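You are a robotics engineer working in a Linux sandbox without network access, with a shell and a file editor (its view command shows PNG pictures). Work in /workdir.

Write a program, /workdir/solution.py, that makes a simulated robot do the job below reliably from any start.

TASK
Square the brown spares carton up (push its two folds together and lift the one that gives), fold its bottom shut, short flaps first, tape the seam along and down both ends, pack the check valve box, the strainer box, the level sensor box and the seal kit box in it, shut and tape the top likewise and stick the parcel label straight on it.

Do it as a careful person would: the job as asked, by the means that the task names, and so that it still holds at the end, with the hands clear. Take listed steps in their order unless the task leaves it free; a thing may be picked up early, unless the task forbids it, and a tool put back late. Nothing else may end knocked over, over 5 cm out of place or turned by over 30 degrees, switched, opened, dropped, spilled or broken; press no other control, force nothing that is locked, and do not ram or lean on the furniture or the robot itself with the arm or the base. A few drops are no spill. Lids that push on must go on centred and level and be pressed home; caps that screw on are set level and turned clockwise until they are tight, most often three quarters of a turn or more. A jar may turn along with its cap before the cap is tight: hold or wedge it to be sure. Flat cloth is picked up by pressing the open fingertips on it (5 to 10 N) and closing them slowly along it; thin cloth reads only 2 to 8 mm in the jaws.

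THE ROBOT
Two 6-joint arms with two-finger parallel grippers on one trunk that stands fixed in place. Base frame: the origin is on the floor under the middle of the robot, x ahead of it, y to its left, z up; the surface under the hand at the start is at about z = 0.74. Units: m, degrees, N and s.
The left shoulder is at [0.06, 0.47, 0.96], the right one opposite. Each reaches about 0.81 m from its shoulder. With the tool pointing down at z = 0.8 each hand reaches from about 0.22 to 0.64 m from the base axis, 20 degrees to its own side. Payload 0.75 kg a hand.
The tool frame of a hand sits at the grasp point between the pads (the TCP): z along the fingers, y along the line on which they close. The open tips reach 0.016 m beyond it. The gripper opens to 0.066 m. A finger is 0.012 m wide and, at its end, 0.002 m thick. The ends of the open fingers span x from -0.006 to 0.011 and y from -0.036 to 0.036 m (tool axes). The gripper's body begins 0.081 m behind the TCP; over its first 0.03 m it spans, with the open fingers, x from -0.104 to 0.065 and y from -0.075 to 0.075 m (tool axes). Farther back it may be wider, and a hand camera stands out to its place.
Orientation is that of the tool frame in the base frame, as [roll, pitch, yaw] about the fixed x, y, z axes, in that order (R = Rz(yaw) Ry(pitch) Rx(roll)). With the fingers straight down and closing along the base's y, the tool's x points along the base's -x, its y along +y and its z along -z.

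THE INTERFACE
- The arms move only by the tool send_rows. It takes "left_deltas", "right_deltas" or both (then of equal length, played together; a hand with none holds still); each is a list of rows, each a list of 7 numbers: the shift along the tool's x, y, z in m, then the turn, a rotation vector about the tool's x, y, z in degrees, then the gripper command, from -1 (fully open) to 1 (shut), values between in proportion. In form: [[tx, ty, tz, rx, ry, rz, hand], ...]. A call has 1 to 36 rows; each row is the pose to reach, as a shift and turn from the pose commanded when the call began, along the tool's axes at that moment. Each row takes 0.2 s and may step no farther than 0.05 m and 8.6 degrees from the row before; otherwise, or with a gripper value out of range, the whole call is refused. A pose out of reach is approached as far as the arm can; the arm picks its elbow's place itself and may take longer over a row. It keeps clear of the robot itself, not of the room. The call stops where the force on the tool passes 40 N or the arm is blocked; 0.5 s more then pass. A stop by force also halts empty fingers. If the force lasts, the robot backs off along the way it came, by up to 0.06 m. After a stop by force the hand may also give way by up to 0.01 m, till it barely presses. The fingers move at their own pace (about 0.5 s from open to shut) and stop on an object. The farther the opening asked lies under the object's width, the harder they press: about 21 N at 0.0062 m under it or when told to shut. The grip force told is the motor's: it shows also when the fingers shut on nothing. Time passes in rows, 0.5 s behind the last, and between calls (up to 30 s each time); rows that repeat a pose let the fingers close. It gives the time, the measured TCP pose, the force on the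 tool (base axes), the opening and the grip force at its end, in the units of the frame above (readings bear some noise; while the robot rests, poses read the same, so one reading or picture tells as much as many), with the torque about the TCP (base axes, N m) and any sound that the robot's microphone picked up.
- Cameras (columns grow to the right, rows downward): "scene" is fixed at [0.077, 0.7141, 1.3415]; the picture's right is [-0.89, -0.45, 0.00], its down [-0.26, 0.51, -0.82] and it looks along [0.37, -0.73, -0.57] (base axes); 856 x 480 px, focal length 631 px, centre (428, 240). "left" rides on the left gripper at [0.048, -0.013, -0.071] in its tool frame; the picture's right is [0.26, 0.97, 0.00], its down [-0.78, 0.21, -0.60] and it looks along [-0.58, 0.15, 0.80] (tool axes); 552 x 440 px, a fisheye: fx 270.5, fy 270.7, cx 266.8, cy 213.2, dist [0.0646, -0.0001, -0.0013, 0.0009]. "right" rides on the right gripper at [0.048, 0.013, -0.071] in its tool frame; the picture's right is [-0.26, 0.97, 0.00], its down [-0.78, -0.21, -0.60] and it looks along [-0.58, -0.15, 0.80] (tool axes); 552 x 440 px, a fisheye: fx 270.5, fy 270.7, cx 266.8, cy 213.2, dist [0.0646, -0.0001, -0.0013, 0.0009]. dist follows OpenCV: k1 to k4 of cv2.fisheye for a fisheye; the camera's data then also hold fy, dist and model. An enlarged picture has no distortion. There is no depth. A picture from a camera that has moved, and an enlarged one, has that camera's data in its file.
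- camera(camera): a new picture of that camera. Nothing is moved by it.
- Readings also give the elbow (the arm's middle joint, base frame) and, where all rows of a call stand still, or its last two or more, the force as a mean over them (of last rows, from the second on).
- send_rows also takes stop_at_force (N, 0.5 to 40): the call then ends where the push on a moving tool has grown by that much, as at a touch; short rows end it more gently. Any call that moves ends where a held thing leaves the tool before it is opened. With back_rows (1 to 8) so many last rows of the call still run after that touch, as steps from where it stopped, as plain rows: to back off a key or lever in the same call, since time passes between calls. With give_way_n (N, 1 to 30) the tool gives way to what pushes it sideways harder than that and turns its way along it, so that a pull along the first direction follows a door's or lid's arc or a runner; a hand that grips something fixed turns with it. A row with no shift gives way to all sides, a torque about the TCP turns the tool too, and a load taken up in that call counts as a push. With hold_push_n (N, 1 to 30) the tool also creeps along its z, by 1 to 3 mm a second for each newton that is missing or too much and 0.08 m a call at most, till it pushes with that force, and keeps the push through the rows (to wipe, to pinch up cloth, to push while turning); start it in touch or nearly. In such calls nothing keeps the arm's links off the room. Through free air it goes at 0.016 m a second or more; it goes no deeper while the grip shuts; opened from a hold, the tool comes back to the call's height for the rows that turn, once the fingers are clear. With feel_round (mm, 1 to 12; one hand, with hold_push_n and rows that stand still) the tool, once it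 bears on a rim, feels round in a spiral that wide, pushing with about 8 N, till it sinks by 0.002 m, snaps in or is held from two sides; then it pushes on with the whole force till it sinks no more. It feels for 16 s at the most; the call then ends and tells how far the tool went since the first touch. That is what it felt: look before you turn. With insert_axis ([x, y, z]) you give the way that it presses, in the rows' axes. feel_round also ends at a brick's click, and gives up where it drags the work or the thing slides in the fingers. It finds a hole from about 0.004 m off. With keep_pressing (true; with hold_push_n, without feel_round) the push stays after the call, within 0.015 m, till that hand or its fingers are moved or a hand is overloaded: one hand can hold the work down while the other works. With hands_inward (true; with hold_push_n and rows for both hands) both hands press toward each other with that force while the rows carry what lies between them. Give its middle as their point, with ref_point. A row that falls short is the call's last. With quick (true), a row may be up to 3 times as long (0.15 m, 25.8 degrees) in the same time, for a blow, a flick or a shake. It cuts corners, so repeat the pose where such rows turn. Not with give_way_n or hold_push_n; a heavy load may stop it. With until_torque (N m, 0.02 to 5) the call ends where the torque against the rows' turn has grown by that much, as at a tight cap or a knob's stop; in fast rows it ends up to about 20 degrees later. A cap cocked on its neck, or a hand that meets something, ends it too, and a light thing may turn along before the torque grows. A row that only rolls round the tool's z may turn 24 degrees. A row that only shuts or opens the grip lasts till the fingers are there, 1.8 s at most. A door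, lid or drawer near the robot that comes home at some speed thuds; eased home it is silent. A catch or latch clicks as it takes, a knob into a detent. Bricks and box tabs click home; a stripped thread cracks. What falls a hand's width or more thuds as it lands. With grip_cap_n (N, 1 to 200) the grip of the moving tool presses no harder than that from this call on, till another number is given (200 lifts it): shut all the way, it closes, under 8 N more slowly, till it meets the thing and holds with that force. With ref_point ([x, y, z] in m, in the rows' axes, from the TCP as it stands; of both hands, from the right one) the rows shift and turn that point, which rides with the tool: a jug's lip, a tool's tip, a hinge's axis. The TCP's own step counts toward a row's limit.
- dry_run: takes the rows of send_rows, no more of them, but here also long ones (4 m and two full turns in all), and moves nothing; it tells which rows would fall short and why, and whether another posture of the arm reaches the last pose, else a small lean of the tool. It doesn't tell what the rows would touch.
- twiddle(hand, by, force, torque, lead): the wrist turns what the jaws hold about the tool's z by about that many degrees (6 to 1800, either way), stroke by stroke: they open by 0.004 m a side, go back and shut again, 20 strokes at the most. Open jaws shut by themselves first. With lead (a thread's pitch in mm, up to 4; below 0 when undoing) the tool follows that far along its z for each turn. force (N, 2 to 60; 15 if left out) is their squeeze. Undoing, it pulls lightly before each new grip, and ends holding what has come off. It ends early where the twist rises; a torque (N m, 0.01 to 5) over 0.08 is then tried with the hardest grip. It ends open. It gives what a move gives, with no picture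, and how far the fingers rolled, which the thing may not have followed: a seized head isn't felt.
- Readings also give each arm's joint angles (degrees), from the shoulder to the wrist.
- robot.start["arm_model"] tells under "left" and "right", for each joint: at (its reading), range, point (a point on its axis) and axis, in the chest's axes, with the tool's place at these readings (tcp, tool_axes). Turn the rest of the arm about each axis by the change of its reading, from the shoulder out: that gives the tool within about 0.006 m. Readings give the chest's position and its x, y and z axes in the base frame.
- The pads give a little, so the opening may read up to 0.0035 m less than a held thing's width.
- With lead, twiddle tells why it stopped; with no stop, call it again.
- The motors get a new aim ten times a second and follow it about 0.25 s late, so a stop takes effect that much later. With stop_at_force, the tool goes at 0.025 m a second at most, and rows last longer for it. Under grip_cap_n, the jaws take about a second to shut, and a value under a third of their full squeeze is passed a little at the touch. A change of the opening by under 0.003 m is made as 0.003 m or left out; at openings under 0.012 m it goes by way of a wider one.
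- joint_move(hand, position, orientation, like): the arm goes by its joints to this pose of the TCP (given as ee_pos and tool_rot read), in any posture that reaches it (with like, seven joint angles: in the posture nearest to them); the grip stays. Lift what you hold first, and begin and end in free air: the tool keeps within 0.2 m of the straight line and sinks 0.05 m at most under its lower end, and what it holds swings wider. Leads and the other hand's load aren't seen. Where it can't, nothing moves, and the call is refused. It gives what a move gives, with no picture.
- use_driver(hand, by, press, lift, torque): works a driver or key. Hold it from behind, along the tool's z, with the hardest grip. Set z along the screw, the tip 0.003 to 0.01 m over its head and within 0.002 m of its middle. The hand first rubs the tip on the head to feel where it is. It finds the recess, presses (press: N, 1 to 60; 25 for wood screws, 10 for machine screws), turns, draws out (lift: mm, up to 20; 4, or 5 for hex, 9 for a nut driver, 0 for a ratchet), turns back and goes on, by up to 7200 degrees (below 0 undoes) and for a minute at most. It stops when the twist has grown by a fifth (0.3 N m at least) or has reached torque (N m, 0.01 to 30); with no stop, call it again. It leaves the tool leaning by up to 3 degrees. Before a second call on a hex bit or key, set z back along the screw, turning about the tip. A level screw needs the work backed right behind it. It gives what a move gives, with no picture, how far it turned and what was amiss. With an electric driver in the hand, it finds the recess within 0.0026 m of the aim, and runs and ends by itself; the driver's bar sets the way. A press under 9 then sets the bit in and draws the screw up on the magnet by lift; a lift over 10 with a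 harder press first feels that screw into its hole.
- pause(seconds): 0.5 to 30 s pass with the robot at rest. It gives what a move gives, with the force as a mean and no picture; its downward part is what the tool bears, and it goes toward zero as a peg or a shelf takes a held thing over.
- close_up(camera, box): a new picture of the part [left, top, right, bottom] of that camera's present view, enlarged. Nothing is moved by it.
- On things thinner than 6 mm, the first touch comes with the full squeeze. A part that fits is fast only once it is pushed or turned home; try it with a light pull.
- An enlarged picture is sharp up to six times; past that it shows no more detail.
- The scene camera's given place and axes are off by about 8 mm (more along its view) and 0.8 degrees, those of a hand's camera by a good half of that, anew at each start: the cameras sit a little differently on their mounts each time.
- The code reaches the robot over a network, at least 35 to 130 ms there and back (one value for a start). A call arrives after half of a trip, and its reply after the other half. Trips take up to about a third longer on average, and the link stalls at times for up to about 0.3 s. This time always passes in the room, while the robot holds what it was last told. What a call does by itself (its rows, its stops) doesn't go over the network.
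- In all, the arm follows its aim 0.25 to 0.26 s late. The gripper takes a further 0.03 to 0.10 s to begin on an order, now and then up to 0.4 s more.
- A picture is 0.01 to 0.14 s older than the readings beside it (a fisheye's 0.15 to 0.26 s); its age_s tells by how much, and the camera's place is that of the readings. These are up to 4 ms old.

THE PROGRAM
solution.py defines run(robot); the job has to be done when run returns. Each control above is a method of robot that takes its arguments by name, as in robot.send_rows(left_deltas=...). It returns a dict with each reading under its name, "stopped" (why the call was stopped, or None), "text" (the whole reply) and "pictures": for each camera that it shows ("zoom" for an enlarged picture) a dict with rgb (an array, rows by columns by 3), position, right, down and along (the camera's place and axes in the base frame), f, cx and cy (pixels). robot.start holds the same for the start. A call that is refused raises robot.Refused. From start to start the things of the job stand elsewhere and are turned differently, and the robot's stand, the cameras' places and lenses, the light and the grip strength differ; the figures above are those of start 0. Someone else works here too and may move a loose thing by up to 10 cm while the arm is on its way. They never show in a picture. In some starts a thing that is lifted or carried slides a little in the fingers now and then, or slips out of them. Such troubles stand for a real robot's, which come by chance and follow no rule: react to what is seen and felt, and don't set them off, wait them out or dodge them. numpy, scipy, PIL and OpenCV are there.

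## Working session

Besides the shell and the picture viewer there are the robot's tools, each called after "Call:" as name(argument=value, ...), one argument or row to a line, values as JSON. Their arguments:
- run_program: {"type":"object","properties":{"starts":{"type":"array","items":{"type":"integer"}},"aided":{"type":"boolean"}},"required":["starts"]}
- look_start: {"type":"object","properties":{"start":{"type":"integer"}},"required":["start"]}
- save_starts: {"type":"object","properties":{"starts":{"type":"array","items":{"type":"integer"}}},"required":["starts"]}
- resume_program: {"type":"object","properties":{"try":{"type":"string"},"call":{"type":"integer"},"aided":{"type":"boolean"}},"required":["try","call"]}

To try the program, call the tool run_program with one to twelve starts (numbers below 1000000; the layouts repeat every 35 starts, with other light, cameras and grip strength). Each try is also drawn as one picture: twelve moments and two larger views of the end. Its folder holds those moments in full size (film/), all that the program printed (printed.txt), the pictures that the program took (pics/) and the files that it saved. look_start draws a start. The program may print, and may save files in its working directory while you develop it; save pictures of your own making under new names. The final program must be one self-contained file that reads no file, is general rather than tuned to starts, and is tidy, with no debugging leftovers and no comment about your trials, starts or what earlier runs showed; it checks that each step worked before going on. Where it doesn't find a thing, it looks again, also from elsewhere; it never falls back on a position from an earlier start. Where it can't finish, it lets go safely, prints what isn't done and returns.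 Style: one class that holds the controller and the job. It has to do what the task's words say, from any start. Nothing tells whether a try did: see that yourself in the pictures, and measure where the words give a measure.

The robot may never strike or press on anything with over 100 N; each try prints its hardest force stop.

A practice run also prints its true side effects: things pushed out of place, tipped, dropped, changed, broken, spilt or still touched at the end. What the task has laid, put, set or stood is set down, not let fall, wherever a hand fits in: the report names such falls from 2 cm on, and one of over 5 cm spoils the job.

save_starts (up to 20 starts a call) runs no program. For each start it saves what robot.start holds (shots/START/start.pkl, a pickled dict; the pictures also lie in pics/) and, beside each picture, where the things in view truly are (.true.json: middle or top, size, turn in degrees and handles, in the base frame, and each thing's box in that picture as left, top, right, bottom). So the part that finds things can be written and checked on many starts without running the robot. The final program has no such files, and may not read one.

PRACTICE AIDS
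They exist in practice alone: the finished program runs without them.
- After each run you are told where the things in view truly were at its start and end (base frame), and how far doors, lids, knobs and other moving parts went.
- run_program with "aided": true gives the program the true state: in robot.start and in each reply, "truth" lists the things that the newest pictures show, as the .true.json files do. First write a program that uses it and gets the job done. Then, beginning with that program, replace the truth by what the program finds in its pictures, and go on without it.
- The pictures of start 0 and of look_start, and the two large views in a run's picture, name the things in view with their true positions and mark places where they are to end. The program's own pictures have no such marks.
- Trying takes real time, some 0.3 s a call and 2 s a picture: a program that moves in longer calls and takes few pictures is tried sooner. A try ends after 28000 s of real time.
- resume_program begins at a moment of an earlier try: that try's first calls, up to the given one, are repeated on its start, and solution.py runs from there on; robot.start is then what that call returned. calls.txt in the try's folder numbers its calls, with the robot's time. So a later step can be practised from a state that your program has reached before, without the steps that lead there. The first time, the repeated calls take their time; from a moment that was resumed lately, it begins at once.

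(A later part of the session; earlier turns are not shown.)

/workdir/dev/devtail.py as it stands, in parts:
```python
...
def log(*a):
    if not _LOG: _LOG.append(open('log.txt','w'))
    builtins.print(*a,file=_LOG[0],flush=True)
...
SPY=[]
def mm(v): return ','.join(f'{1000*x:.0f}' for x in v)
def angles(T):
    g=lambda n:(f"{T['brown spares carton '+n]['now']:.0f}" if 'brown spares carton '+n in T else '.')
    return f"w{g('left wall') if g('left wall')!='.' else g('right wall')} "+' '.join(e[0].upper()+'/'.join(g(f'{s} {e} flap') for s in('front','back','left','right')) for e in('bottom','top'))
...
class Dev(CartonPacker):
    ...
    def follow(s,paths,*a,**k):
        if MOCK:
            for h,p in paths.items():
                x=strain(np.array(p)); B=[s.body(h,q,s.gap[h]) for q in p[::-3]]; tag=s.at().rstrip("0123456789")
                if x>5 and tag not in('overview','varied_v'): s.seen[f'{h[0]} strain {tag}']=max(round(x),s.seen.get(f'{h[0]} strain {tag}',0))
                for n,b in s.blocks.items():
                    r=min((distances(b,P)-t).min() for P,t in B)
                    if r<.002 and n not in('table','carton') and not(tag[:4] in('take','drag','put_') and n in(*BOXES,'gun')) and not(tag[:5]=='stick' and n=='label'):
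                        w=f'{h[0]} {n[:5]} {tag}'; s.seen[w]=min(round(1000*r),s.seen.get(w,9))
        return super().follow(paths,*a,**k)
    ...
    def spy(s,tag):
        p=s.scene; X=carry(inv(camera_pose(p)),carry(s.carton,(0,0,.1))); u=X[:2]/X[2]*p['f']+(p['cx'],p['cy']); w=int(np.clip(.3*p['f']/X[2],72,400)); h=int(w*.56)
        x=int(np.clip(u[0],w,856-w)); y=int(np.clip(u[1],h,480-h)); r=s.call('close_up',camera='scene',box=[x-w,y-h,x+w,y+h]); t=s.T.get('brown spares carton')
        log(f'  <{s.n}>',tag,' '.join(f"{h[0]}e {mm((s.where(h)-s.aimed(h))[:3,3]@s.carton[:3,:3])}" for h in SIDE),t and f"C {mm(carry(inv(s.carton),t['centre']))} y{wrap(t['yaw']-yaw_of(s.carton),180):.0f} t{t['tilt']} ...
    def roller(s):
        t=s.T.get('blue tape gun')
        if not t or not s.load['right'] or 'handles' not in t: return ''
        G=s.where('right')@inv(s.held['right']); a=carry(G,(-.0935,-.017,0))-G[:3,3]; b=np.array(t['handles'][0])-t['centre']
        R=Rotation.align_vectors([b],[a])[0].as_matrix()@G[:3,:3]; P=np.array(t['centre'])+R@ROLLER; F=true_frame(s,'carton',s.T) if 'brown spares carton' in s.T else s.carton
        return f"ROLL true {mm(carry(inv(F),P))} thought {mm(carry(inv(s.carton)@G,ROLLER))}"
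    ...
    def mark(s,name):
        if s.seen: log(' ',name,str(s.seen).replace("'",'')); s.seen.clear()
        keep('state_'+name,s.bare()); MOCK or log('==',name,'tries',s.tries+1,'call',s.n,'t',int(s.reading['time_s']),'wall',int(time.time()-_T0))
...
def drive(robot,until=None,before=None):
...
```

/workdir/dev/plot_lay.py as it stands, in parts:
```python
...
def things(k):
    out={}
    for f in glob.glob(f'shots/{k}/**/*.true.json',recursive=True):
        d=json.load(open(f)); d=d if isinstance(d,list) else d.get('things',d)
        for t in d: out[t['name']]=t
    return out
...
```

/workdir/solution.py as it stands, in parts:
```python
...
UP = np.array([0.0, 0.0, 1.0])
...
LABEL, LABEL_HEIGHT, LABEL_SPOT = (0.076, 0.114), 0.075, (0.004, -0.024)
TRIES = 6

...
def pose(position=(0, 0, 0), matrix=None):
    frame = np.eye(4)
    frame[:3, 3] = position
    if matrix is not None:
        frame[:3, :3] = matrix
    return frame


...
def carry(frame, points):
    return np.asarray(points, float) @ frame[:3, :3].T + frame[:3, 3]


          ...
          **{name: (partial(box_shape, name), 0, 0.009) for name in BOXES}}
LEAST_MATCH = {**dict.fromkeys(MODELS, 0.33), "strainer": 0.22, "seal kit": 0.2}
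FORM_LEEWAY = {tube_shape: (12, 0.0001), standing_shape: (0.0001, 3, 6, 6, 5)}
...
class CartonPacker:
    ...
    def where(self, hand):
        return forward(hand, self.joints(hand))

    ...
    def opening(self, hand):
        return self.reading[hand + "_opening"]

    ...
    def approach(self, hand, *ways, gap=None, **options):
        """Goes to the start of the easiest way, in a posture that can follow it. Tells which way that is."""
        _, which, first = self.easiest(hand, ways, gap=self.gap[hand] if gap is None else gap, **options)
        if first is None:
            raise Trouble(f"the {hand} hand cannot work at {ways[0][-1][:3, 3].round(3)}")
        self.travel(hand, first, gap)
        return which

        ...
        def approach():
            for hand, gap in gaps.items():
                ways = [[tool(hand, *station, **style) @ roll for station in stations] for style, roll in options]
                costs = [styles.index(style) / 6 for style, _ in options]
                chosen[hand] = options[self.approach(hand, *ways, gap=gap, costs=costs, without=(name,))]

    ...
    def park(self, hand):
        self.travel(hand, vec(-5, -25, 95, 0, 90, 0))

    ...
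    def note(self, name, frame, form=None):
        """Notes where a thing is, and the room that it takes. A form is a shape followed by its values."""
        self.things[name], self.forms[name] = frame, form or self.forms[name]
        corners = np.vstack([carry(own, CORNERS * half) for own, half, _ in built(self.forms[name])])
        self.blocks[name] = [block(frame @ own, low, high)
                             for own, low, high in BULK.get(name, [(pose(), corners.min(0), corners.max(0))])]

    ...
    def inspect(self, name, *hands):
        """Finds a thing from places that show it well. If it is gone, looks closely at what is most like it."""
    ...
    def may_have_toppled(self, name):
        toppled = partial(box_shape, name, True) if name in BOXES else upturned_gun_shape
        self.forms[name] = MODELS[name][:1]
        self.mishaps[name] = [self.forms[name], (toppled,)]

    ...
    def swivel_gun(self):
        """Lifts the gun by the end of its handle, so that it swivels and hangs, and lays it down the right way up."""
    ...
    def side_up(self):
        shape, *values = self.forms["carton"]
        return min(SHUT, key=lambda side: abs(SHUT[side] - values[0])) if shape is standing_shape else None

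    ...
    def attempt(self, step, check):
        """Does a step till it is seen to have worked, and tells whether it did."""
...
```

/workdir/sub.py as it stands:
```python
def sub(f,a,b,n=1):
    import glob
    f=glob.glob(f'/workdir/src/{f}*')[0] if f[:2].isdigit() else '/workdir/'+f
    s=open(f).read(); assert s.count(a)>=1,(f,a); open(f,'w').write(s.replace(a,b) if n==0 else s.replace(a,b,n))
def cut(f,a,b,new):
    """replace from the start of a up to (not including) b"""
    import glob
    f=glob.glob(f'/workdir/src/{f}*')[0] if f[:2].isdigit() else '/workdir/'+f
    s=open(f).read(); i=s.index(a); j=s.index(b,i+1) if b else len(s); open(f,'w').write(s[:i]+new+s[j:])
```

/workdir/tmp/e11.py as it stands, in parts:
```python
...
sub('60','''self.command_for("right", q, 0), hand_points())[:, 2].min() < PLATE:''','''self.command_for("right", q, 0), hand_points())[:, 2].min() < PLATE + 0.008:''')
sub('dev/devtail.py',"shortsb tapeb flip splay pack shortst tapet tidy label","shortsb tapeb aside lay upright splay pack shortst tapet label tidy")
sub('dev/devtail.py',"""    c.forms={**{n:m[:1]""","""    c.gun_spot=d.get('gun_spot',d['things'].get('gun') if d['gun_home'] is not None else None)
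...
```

View /workdir/tmp/m2.png

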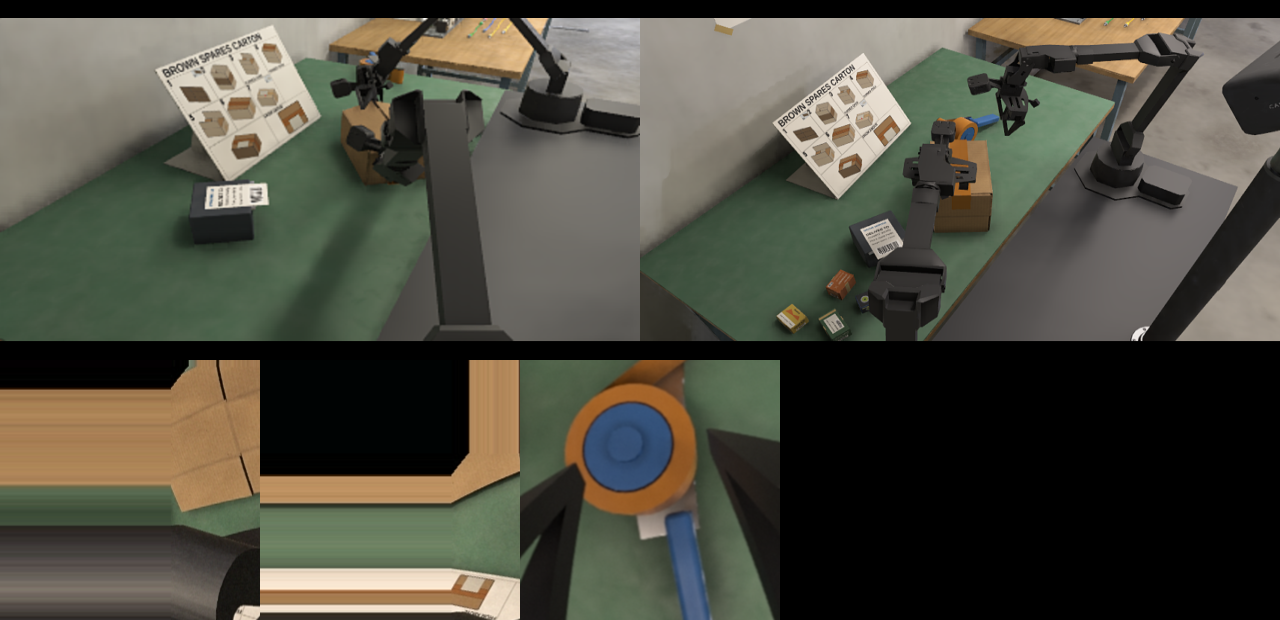

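```bash
cd /workdir && cat > tmp/e12.py <<'EOF'
from sub import *
sub('10','"strainer": 0.22,','"gun": 0.38, "strainer": 0.22,')
sub('dev/devtail.py',"tag[:5]=='stick' and n=='label')","tag[:5] in('stick','peel_') and n=='label') and not(tag[:4] in('shut','swiv') and n=='gun')")
sub('dev/devtail.py',"""angles(s.T),s.roller())""","""angles(s.T),s.roller() if tag[:4]=='tape' else s.gunlog() if tag[:4]=='swiv' else '',f"o{1000*s.opening('left'):.0f}" if tag[:4]=='stan' else '')
    def gunlog(s):
        t=s.T.get('blue tape gun'); return t and f"GUN {mm(t['centre'])} y{t['yaw']} t{t['tilt']} tcp {mm(s.where('right')[:3,3])} o{1000*s.opening('right'):.0f}\"""")
sub('dev/devtail.py',"carry(s.carton,(0,0,.1))); u=","s.where('right')[:3,3]-UP*.08 if tag[:4]=='swiv' else carry(s.carton,(0,0,.1))); u=")
EOF
PYTHONPATH=. python3 tmp/e12.py; cat > dev/z5.py <<'EOF'
SPY.append(lambda tag: tag[:4] in('squa','stan','lay_','swiv'))
def spoil(c):
    c.inspect('gun','right'); F=c.things['gun']; c.note('gun',F@pose((0,-.034,0)),(upturned_gun_shape,))
    c.close_in=lambda name,hands,approach:approach()
    try: c.swivel_gun()
    finally: del c.close_in
    c.may_have_toppled('gun'); c.mark('spoiled')
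def run(robot):
    c=drive(robot,'upright')
    try:
        if c.side_up()=='top':
            c.park('left'); spoil(c); c.attempt(c.retrieve_gun,c.gun_is_back) if not MOCK else None; c.mark('mended')
    except Exception as e:
        if MOCK: raise
        log('FAILED',repr(e),[f'{f.name}{f.lineno}' for f in traceback.extract_tb(sys.exc_info()[2])][1:])
EOF
./mk dev/z5.py && ./mockall "19 27 22" "14 18 0"; sed -i 's/^TRIES = 6/TRIES = 3/' solution.py
```

```text
19 ok t=659
27 ok t=627
22 ok t=667
14 ok t=658
18 ok t=635
0 ok t=660

 19 places [(0.51, -0.12, 90), (0.41, -0.09, 93), (0.39, -0.03, 93)] edge 0.32 
 27 places [(0.45, -0.12, 75), (0.33, -0.11, 93), (0.34, -0.02, 100)] edge 0.21 
 22 places [(0.44, -0.17, 91), (0.38, -0.09, 93), (0.36, -0.05, 100)] edge 0.22 spoiled {r leafl swivel_g: 0} 
 14 places [(0.42, -0.18, 92), (0.38, -0.09, 93), (0.36, -0.05, 100)] edge 0.22 
 18 places [(0.33, -0.2, 90), (0.3, -0.18, 93), (0.3, -0.06, 100)] edge 0.22 square {r gun square_u: 0, l label square_u: 1} 
 0 places [(0.31, -0.12, 105), (0.34, -0.11, 86), (0.34, -0.0, 100)] edge 0.19 square {l stand slide_fl: -5} spoiled {r leafl swivel_g: -20} 
```

Call:
run_program(
  starts=[19,27,14],
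  aided=true,
)

```text
start 19: the program ran to its end; ended at 774 s after 373 calls; force stops 0; side effects: none; picture: runs/058_start19/film.png
truly, at the start (base frame, m): brown spares carton middle [0.51, -0.125, 0.742], turned -90.0 degrees; check valve box middle [0.399, 0.026, 0.757], turned 174.0 degrees; brown spares carton inside top [0.468, -0.125, 0.818], turned -90.0 degrees; strainer box middle [0.384, 0.181, 0.76], turned 132.0 degrees; level sensor box middle [0.559, 0.066, 0.755], turned -58.0 degrees; seal kit box middle [0.53, 0.169, 0.754], turned -127.0 degrees; parcel label middle [0.66, 0.13, 0.815], turned -90.0 degrees; brown spares carton back bottom flap middle [0.424, -0.275, 0.751], turned to 0.0 degrees (shut 90.0, open 0.0); brown spares carton front bottom flap middle [0.424, -0.125, 0.742], turned to 0.0 degrees (shut 90.0, open 0.0); brown spares carton left bottom flap middle [0.428, -0.09, 0.748], turned to 0.0 degrees (shut 90.0, open 0.0); brown spares carton right bottom flap middle [0.428, -0.31, 0.744], turned to -0.0 degrees (shut 90.0, open 0.0); brown spares carton back wall middle [0.51, -0.275, 0.751], turned to 178.0 degrees (shut 90.0, open 0.0); brown spares carton left wall middle [0.51, -0.09, 0.748], turned to 2.0 degrees (shut 90.0, open 0.0); brown spares carton right wall middle [0.51, -0.31, 0.744], turned to 2.0 degrees (shut 90.0, open 0.0); brown spares carton back top flap middle [0.596, -0.275, 0.751], turned to 0.0 degrees (shut 90.0, open 0.0); label feeder middle [0.686, 0.13, 0.777], turned -90.0 degrees
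truly, at the end (base frame, m): brown spares carton middle [0.465, -0.025, 0.79], turned -86.0 degrees; check valve box middle [0.518, 0.423, 0.757], turned -146.0 degrees; brown spares carton inside top [0.388, -0.03, 0.748], turned -86.0 degrees; strainer box middle [0.478, 0.281, 0.76], turned 166.0 degrees; level sensor box middle [0.575, 0.343, 0.755], turned -3.0 degrees; seal kit box middle [0.53, 0.169, 0.754], turned -127.0 degrees; parcel label middle [0.66, 0.13, 0.815], turned -90.0 degrees; blue tape gun middle [0.483, -0.597, 0.767], turned 11.0 degrees
truly, parts that move: brown spares carton back bottom flap turns from 90 (shut) to 0 (open) degrees: 0 at the start, -13.6 to 90.3 on the way, 90.1 at the end; brown spares carton front bottom flap turns from 90 (shut) to 0 (open) degrees: 0 at the start, -2.3 to 90.3 on the way, 90.1 at the end; brown spares carton left bottom flap turns from 90 (shut) to 0 (open) degrees: 0 at the start, 0 to 143.6 on the way, 89.8 at the end; brown spares carton right bottom flap turns from 90 (shut) to 0 (open) degrees: -0 at the start, -0 to 143.3 on the way, 89.8 at the end; brown spares carton back wall turns from 90 (shut) to 0 (open) degrees: 178 at the start, 45 to 178 on the way, 92.6 at the end; brown spares carton left wall turns from 90 (shut) to 0 (open) degrees: 2 at the start, 2 to 135 on the way, 87.4 at the end; brown spares carton right wall turns from 90 (shut) to 0 (open) degrees: 2 at the start, 2 to 135 on the way, 87.4 at the end; brown spares carton back top flap turns from 90 (shut) to 0 (open) degrees: 0 at the start, -1.2 to 0.4 on the way, 0.3 at the end
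Trouble: the gun is nowhere to be seen.
Trouble: the gun is nowhere to be seen.
Trouble: the gun is nowhere to be seen.
Trouble: the gun is nowhere to be seen.
Trouble: the gun is nowhere to be seen.
Trouble: the gun is nowhere to be seen.

start 27: the program ran to its end; ended at 334 s after 159 calls; force stops 1, the hardest at 46 N; side effects: none; picture: runs/058_start27/film.png
truly, at the start (base frame, m): brown spares carton middle [0.449, -0.117, 0.742], turned -105.0 degrees; check valve box middle [0.296, 0.051, 0.757], turned 126.0 degrees; brown spares carton inside top [0.408, -0.105, 0.818], turned -105.0 degrees; strainer box middle [0.328, 0.285, 0.76], turned -150.0 degrees; level sensor box middle [0.49, 0.291, 0.755], turned 99.0 degrees; seal kit box middle [0.397, 0.208, 0.754], turned 167.0 degrees; parcel label middle [0.517, 0.115, 0.815], turned -89.0 degrees; label feeder middle [0.543, 0.116, 0.777], turned -89.0 degrees; brown spares carton left bottom flap middle [0.378, -0.061, 0.748], turned to 0.0 degrees (shut 90.0, open 0.0); brown spares carton front bottom flap middle [0.365, -0.094, 0.742], turned to 0.0 degrees (shut 90.0, open 0.0); brown spares carton back bottom flap middle [0.326, -0.238, 0.751], turned to 0.0 degrees (shut 90.0, open 0.0); brown spares carton left wall middle [0.458, -0.083, 0.748], turned to 2.0 degrees (shut 90.0, open 0.0); brown spares carton right bottom flap middle [0.32, -0.273, 0.744], turned to -0.0 degrees (shut 90.0, open 0.0); brown spares carton back wall middle [0.409, -0.261, 0.751], turned to 178.0 degrees (shut 90.0, open 0.0); brown spares carton right wall middle [0.4, -0.295, 0.744], turned to 2.0 degrees (shut 90.0, open 0.0); brown spares carton left top flap middle [0.537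, -0.105, 0.748], turned to 0.0 degrees (shut 90.0, open 0.0)
truly, at the end (base frame, m): brown spares carton middle [0.296, -0.112, 0.864], turned -31.0 degrees; check valve box middle [0.528, 0.417, 0.757], turned -177.0 degrees; brown spares carton inside top [0.336, -0.047, 0.906], turned -31.0 degrees; strainer box middle [0.328, 0.285, 0.76], turned -150.0 degrees; level sensor box middle [0.49, 0.291, 0.755], turned 99.0 degrees; seal kit box middle [0.397, 0.208, 0.754], turned 167.0 degrees; parcel label middle [0.517, 0.115, 0.815], turned -89.0 degrees; brown spares carton left bottom flap middle [0.265, -0.011, 0.946], turned to 1.4 degrees (shut 90.0, open 0.0); brown spares carton front bottom flap middle [0.296, -0.112, 0.95], turned to 0.3 degrees (shut 90.0, open 0.0); brown spares carton back bottom flap middle [0.423, -0.026, 0.95], turned to -0.1 degrees (shut 90.0, open 0.0); brown spares carton left wall middle [0.265, -0.01, 0.864], turned to 65.1 degrees (shut 90.0, open 0.0); brown spares carton right bottom flap middle [0.454, -0.127, 0.946], turned to 1.2 degrees (shut 90.0, open 0.0); brown spares carton back wall middle [0.423, -0.026, 0.864], turned to 114.9 degrees (shut 90.0, open 0.0); brown spares carton right wall middle [0.454, -0.128, 0.864], turned to 65.1 degrees (shut 90.0, open 0.0); brown spares carton left top flap middle [0.265, -0.011, 0.782], turned to 1.2 degrees (shut 90.0, open 0.0); brown spares carton front top flap middle [0.296, -0.112, 0.778], turned to 0.9 degrees (shut 90.0, open 0.0)
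truly, parts that move: brown spares carton left bottom flap turns from 90 (shut) to 0 (open) degrees: 0 at the start, 0 to 6 on the way, 1.4 at the end; brown spares carton front bottom flap turns from 90 (shut) to 0 (open) degrees: 0 at the start, -0.9 to 0.8 on the way, 0.3 at the end; brown spares carton back bottom flap turns from 90 (shut) to 0 (open) degrees: 0 at the start, -14.2 to 1.4 on the way, -0.1 at the end; brown spares carton left wall turns from 90 (shut) to 0 (open) degrees: 2 at the start, 2 to 135 on the way, 65.1 at the end; brown spares carton right bottom flap turns from 90 (shut) to 0 (open) degrees: -0 at the start, -0 to 1.3 on the way, 1.2 at the end; brown spares carton back wall turns from 90 (shut) to 0 (open) degrees: 178 at the start, 45 to 178 on the way, 114.9 at the end; brown spares carton right wall turns from 90 (shut) to 0 (open) degrees: 2 at the start, 2 to 135 on the way, 65.1 at the end; brown spares carton left top flap turns from 90 (shut) to 0 (open) degrees: 0 at the start, 0 to 1.3 on the way, 1.2 at the end
Trouble: the right hand cannot work at [ 0.454 -0.126  0.875].
Trouble: the right hand cannot work at [ 0.461 -0.127  0.875].

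start 14: the program ran to its end; ended at 817 s after 404 calls; force stops 0; side effects: none; picture: runs/058_start14/film.png
truly, at the start (base frame, m): brown spares carton middle [0.417, -0.181, 0.742], turned -88.0 degrees; check valve box middle [0.47, 0.027, 0.757], turned -165.0 degrees; brown spares carton inside top [0.375, -0.183, 0.818], turned -88.0 degrees; strainer box middle [0.405, 0.126, 0.76], turned 55.0 degrees; level sensor box middle [0.302, 0.059, 0.755], turned 96.0 degrees; seal kit box middle [0.488, 0.253, 0.754], turned 151.0 degrees; parcel label middle [0.577, 0.062, 0.815], turned -93.0 degrees; brown spares carton left bottom flap middle [0.333, -0.149, 0.748], turned to 0.0 degrees (shut 90.0, open 0.0); brown spares carton left wall middle [0.415, -0.146, 0.748], turned to 2.0 degrees (shut 90.0, open 0.0); brown spares carton front bottom flap middle [0.33, -0.185, 0.742], turned to 0.0 degrees (shut 90.0, open 0.0); brown spares carton left top flap middle [0.498, -0.143, 0.748], turned to 0.0 degrees (shut 90.0, open 0.0); brown spares carton front top flap middle [0.503, -0.178, 0.742], turned to 0.0 degrees (shut 90.0, open 0.0); brown spares carton back bottom flap middle [0.336, -0.334, 0.751], turned to 0.0 degrees (shut 90.0, open 0.0); brown spares carton back wall middle [0.422, -0.331, 0.751], turned to 178.0 degrees (shut 90.0, open 0.0); brown spares carton back top flap middle [0.508, -0.328, 0.751], turned to 0.0 degrees (shut 90.0, open 0.0); label feeder middle [0.603, 0.061, 0.777], turned -93.0 degrees
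truly, at the end (base frame, m): brown spares carton middle [0.429, -0.034, 0.79], turned -80.0 degrees; check valve box middle [0.455, 0.143, 0.757], turned -180.0 degrees; brown spares carton inside top [0.353, -0.047, 0.748], turned -80.0 degrees; strainer box middle [0.394, 0.22, 0.76], turned 3.0 degrees; level sensor box middle [0.493, 0.362, 0.755], turned 177.0 degrees; seal kit box middle [0.488, 0.253, 0.754], turned 151.0 degrees; parcel label middle [0.577, 0.062, 0.815], turned -93.0 degrees; blue tape gun middle [0.472, -0.618, 0.767], turned 12.0 degrees
truly, parts that move: brown spares carton left bottom flap turns from 90 (shut) to 0 (open) degrees: 0 at the start, 0 to 147.4 on the way, 89.8 at the end; brown spares carton left wall turns from 90 (shut) to 0 (open) degrees: 2 at the start, 2 to 135 on the way, 88.8 at the end; brown spares carton front bottom flap turns from 90 (shut) to 0 (open) degrees: 0 at the start, -2.2 to 90.3 on the way, 90.2 at the end; brown spares carton left top flap turns from 90 (shut) to 0 (open) degrees: 0 at the start, -0.4 to 0 on the way, -0.4 at the end; brown spares carton front top flap turns from 90 (shut) to 0 (open) degrees: 0 at the start, -10.3 to 2.1 on the way, 0.5 at the end; brown spares carton back bottom flap turns from 90 (shut) to 0 (open) degrees: 0 at the start, -10.1 to 90.3 on the way, 90.1 at the end; brown spares carton back wall turns from 90 (shut) to 0 (open) degrees: 178 at the start, 45 to 178 on the way, 91.2 at the end; brown spares carton back top flap turns from 90 (shut) to 0 (open) degrees: 0 at the start, -0.9 to 0.8 on the way, 0.7 at the end
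Trouble: the gun is nowhere to be seen.
Trouble: the gun is nowhere to be seen.
Trouble: the gun is nowhere to be seen.
Trouble: the gun is nowhere to be seen.
Trouble: the gun is nowhere to be seen.
Trouble: the gun is nowhere to be seen.
```

```bash
cd /workdir; ls; ls runs | tail -8; wc -l src/*
```

```text
dev
last
lg
lg2
lg3
mk
mockall
mt
old
pics
pm
runs
shots
solution.py
src
start0
sub.py
tmp
tools_montage.py
walls
057_start2
057_start21
057_start27
057_start31
057_start8
058_start14
058_start19
058_start27
   320 src/00_geom.py
   349 src/10_vision.py
   337 src/20_motion.py
    66 src/30_look.py
   151 src/35_find.py
    76 src/45_plan.py
   240 src/50_carton.py
   159 src/55_boxes.py
   220 src/60_tape.py
    69 src/65_label.py
   138 src/70_job.py
     4 src/99_run.py
  2129 total
```

```bash
cd /workdir; ./lg2 runs/058_start27 | head -120
```

```text
grep: /workdir/runs/runs/058_start27/log.txt: No such file or directory
```

```bash
cd /workdir; cat lg2; cat pm; cat mk; ./lg2 058_start27 | head -120
```

```text
#!/bin/bash
# lg2 RUN [from-regex to-regex]: log without spy lines
grep -v '^  <' /workdir/runs/$1/log.txt | sed -n "${2:+/$2/,/$3/}p" | sed 's/ T\.\/\.\/\.\/\.//; s/ B\.\/\.\/\.\/\.//' | cut -c1-${W:-150}
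#!/usr/bin/env python3
# pm RUN cols scale n...  montage of the program's pictures by call number -> tmp/m.png
import sys,glob,os,cv2,numpy as np
def files(run):
    C=[int(l.split()[0]) for l in open(f'/workdir/runs/{run}/calls.txt') if l.split()[-1] in('camera','close_up') and l.split()[0].isdigit()]
    P=sorted((f for f in glob.glob(f'/workdir/runs/{run}/pics/*.png') if not os.path.basename(f).startswith('000')),key=lambda f:int(os.path.basename(f).split('_')[0]))
    return dict(zip(C[-len(P):],P))
if __name__=='__main__':
    run,cols,scale=sys.argv[1],int(sys.argv[2]),float(sys.argv[3]); F=files(run); ims=[]
    for a in sys.argv[4:]:
        if '_' in a: F=files(a); continue
        a=str(min(F,key=lambda n:abs(n-int(a)-.1))); im=cv2.imread(F[int(a)]); w=int(640*scale); h=int(w*.62); k=min(w/im.shape[1],h/im.shape[0]) if im.shape[1]>700 else w/im.shape[1]
        im=cv2.resize(im,None,fx=k,fy=k,interpolation=cv2.INTER_AREA); im=np.uint8(255*(im/255)**.75); cv2.putText(im,a,(3,16),0,.55,(0,255,255),2); ims.append(im)
    H=max(i.shape[0] for i in ims); W=max(i.shape[1] for i in ims); ims=[cv2.copyMakeBorder(i,0,H-i.shape[0],0,W-i.shape[1],0) for i in ims]; ims+=[ims[0]*0]*(-len(ims)%cols)
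    cv2.imwrite('/workdir/tmp/m.png',np.vstack([np.hstack(ims[i:i+cols]) for i in range(0,len(ims),cols)]))
#!/usr/bin/env python3
# ./mk dev/exp.py [run state]  -> dev solution.py ;  ./mk final -> clean solution.py
import sys,glob,pickle,base64,zlib,os
os.chdir('/workdir')
src=''.join(open(f).read() for f in sorted(glob.glob('src/*.py')) if sys.argv[1]=='final' or '99_' not in f)
if sys.argv[1]!='final':
    st=''
    if len(sys.argv)>2:
        raw=open(f'runs/{sys.argv[2]}/state_{sys.argv[3]}.pkl','rb').read(); st=base64.b64encode(zlib.compress(raw)).decode(); print('resume call',pickle.loads(raw)['n'])
    src+=open('dev/devtail.py').read()+open('dev/consts.py').read()+open('dev/truthful.py').read()+f'STATE={st!r}\nFROM={(sys.argv[3] if st else None)!r}\n'+open(sys.argv[1]).read()
compile(src,'solution.py','exec'); open('solution.py','w').write(src)
 [10] carto sur 70/33/6 err -15,-11,0,-2
 [39] leafl sur 51/12/28
 [39] label sur 69/9/12 err 4,-4,-1,1
 [39] gun sur 64/23/20 err 3,6,1,1
 [39] check sur 73/16/14 err 3,1,-1,2
 [39] strai sur 62/62/13 err 4,-4,1,2
 [39] level sur 64/28/10 err 3,5,-1,-1
 [39] seal  sur 42/14/8 err 5,-0,-1,1
== survey tries 1 call 39 t 95 wall 99
 places [(0.45, -0.11, 75), (0.32, -0.09, 93), (0.32, -0.06, 100)] edge 0.219
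 [41] check clo 73 mv 3,0,-1 err 6,1,1,1
 [43] check con 71 mv -0,-0,-0 err 5,1,0,1
 lag take_b 1
 lag releas 1
 [56] carto clo 79 mv -0,1,0 err 3,5,-1,0
 [66] carto clo 77 mv -2,-20,-4 err 2,3,2,1
 [104] carto ins 81 mv -2,-1,-0 err 4,2,4,1 form [83] w84 B1/0/0/0 T./-1/1/-0
== square tries 1 call 104 t 208 wall 230
 [107] carto clo 65 mv -4,2,1 err 0,4,2,2 form [86] w84 B1/0/0/0 T./-1/1/.
 [126] carto ins 55 mv 5,3,-1 err 2,3,0,-1 form [6, 1, -2, 0] w83 B1/1/0/0 T1/./1/-0
== stand tries 1 call 126 t 243 wall 271
 [130] carto clo 75 mv -0,-1,1 err 2,2,1,0 form [6, 1, -2, 2] w83 B1/1/0/0 T././1/-0
 STOP 137 fold_sho16 stopped in row 2 (left hand): the force on the tool passed its limit at 46 N (the readings are from after the 
 [145] carto ins 9/8/8/41/9/5/38/10/7/52/14/8 mv -10,-37,49 err 10,0,1,0 form [18, 5, 4, 0] w65 B0/-0/1/1 T1/./1/-1
 TROUBLE 146 the right hand cannot work at [ 0.454 -0.126  0.875] ['fold_sho1476', 'line_up988', 'close_in1186']
 [152] carto ins 76 mv -6,-1,1 err 4,-0,0,1 form [24, 1, 1, 2] w65 B0/-0/1/1 T1/1/1/.
 TROUBLE 153 the right hand cannot work at [ 0.461 -0.127  0.875] ['fold_sho1476', 'line_up988', 'close_in1186']
 [159] carto ins 77 mv -0,0,-0 err 3,-0,-1,0 form [25, 0, 0, 2] w65 B0/-0/1/1 T1/1/1/.
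FAILED shortsb RuntimeError('gave up') []
== failed tries 3 call 159 t 334 wall 367
```

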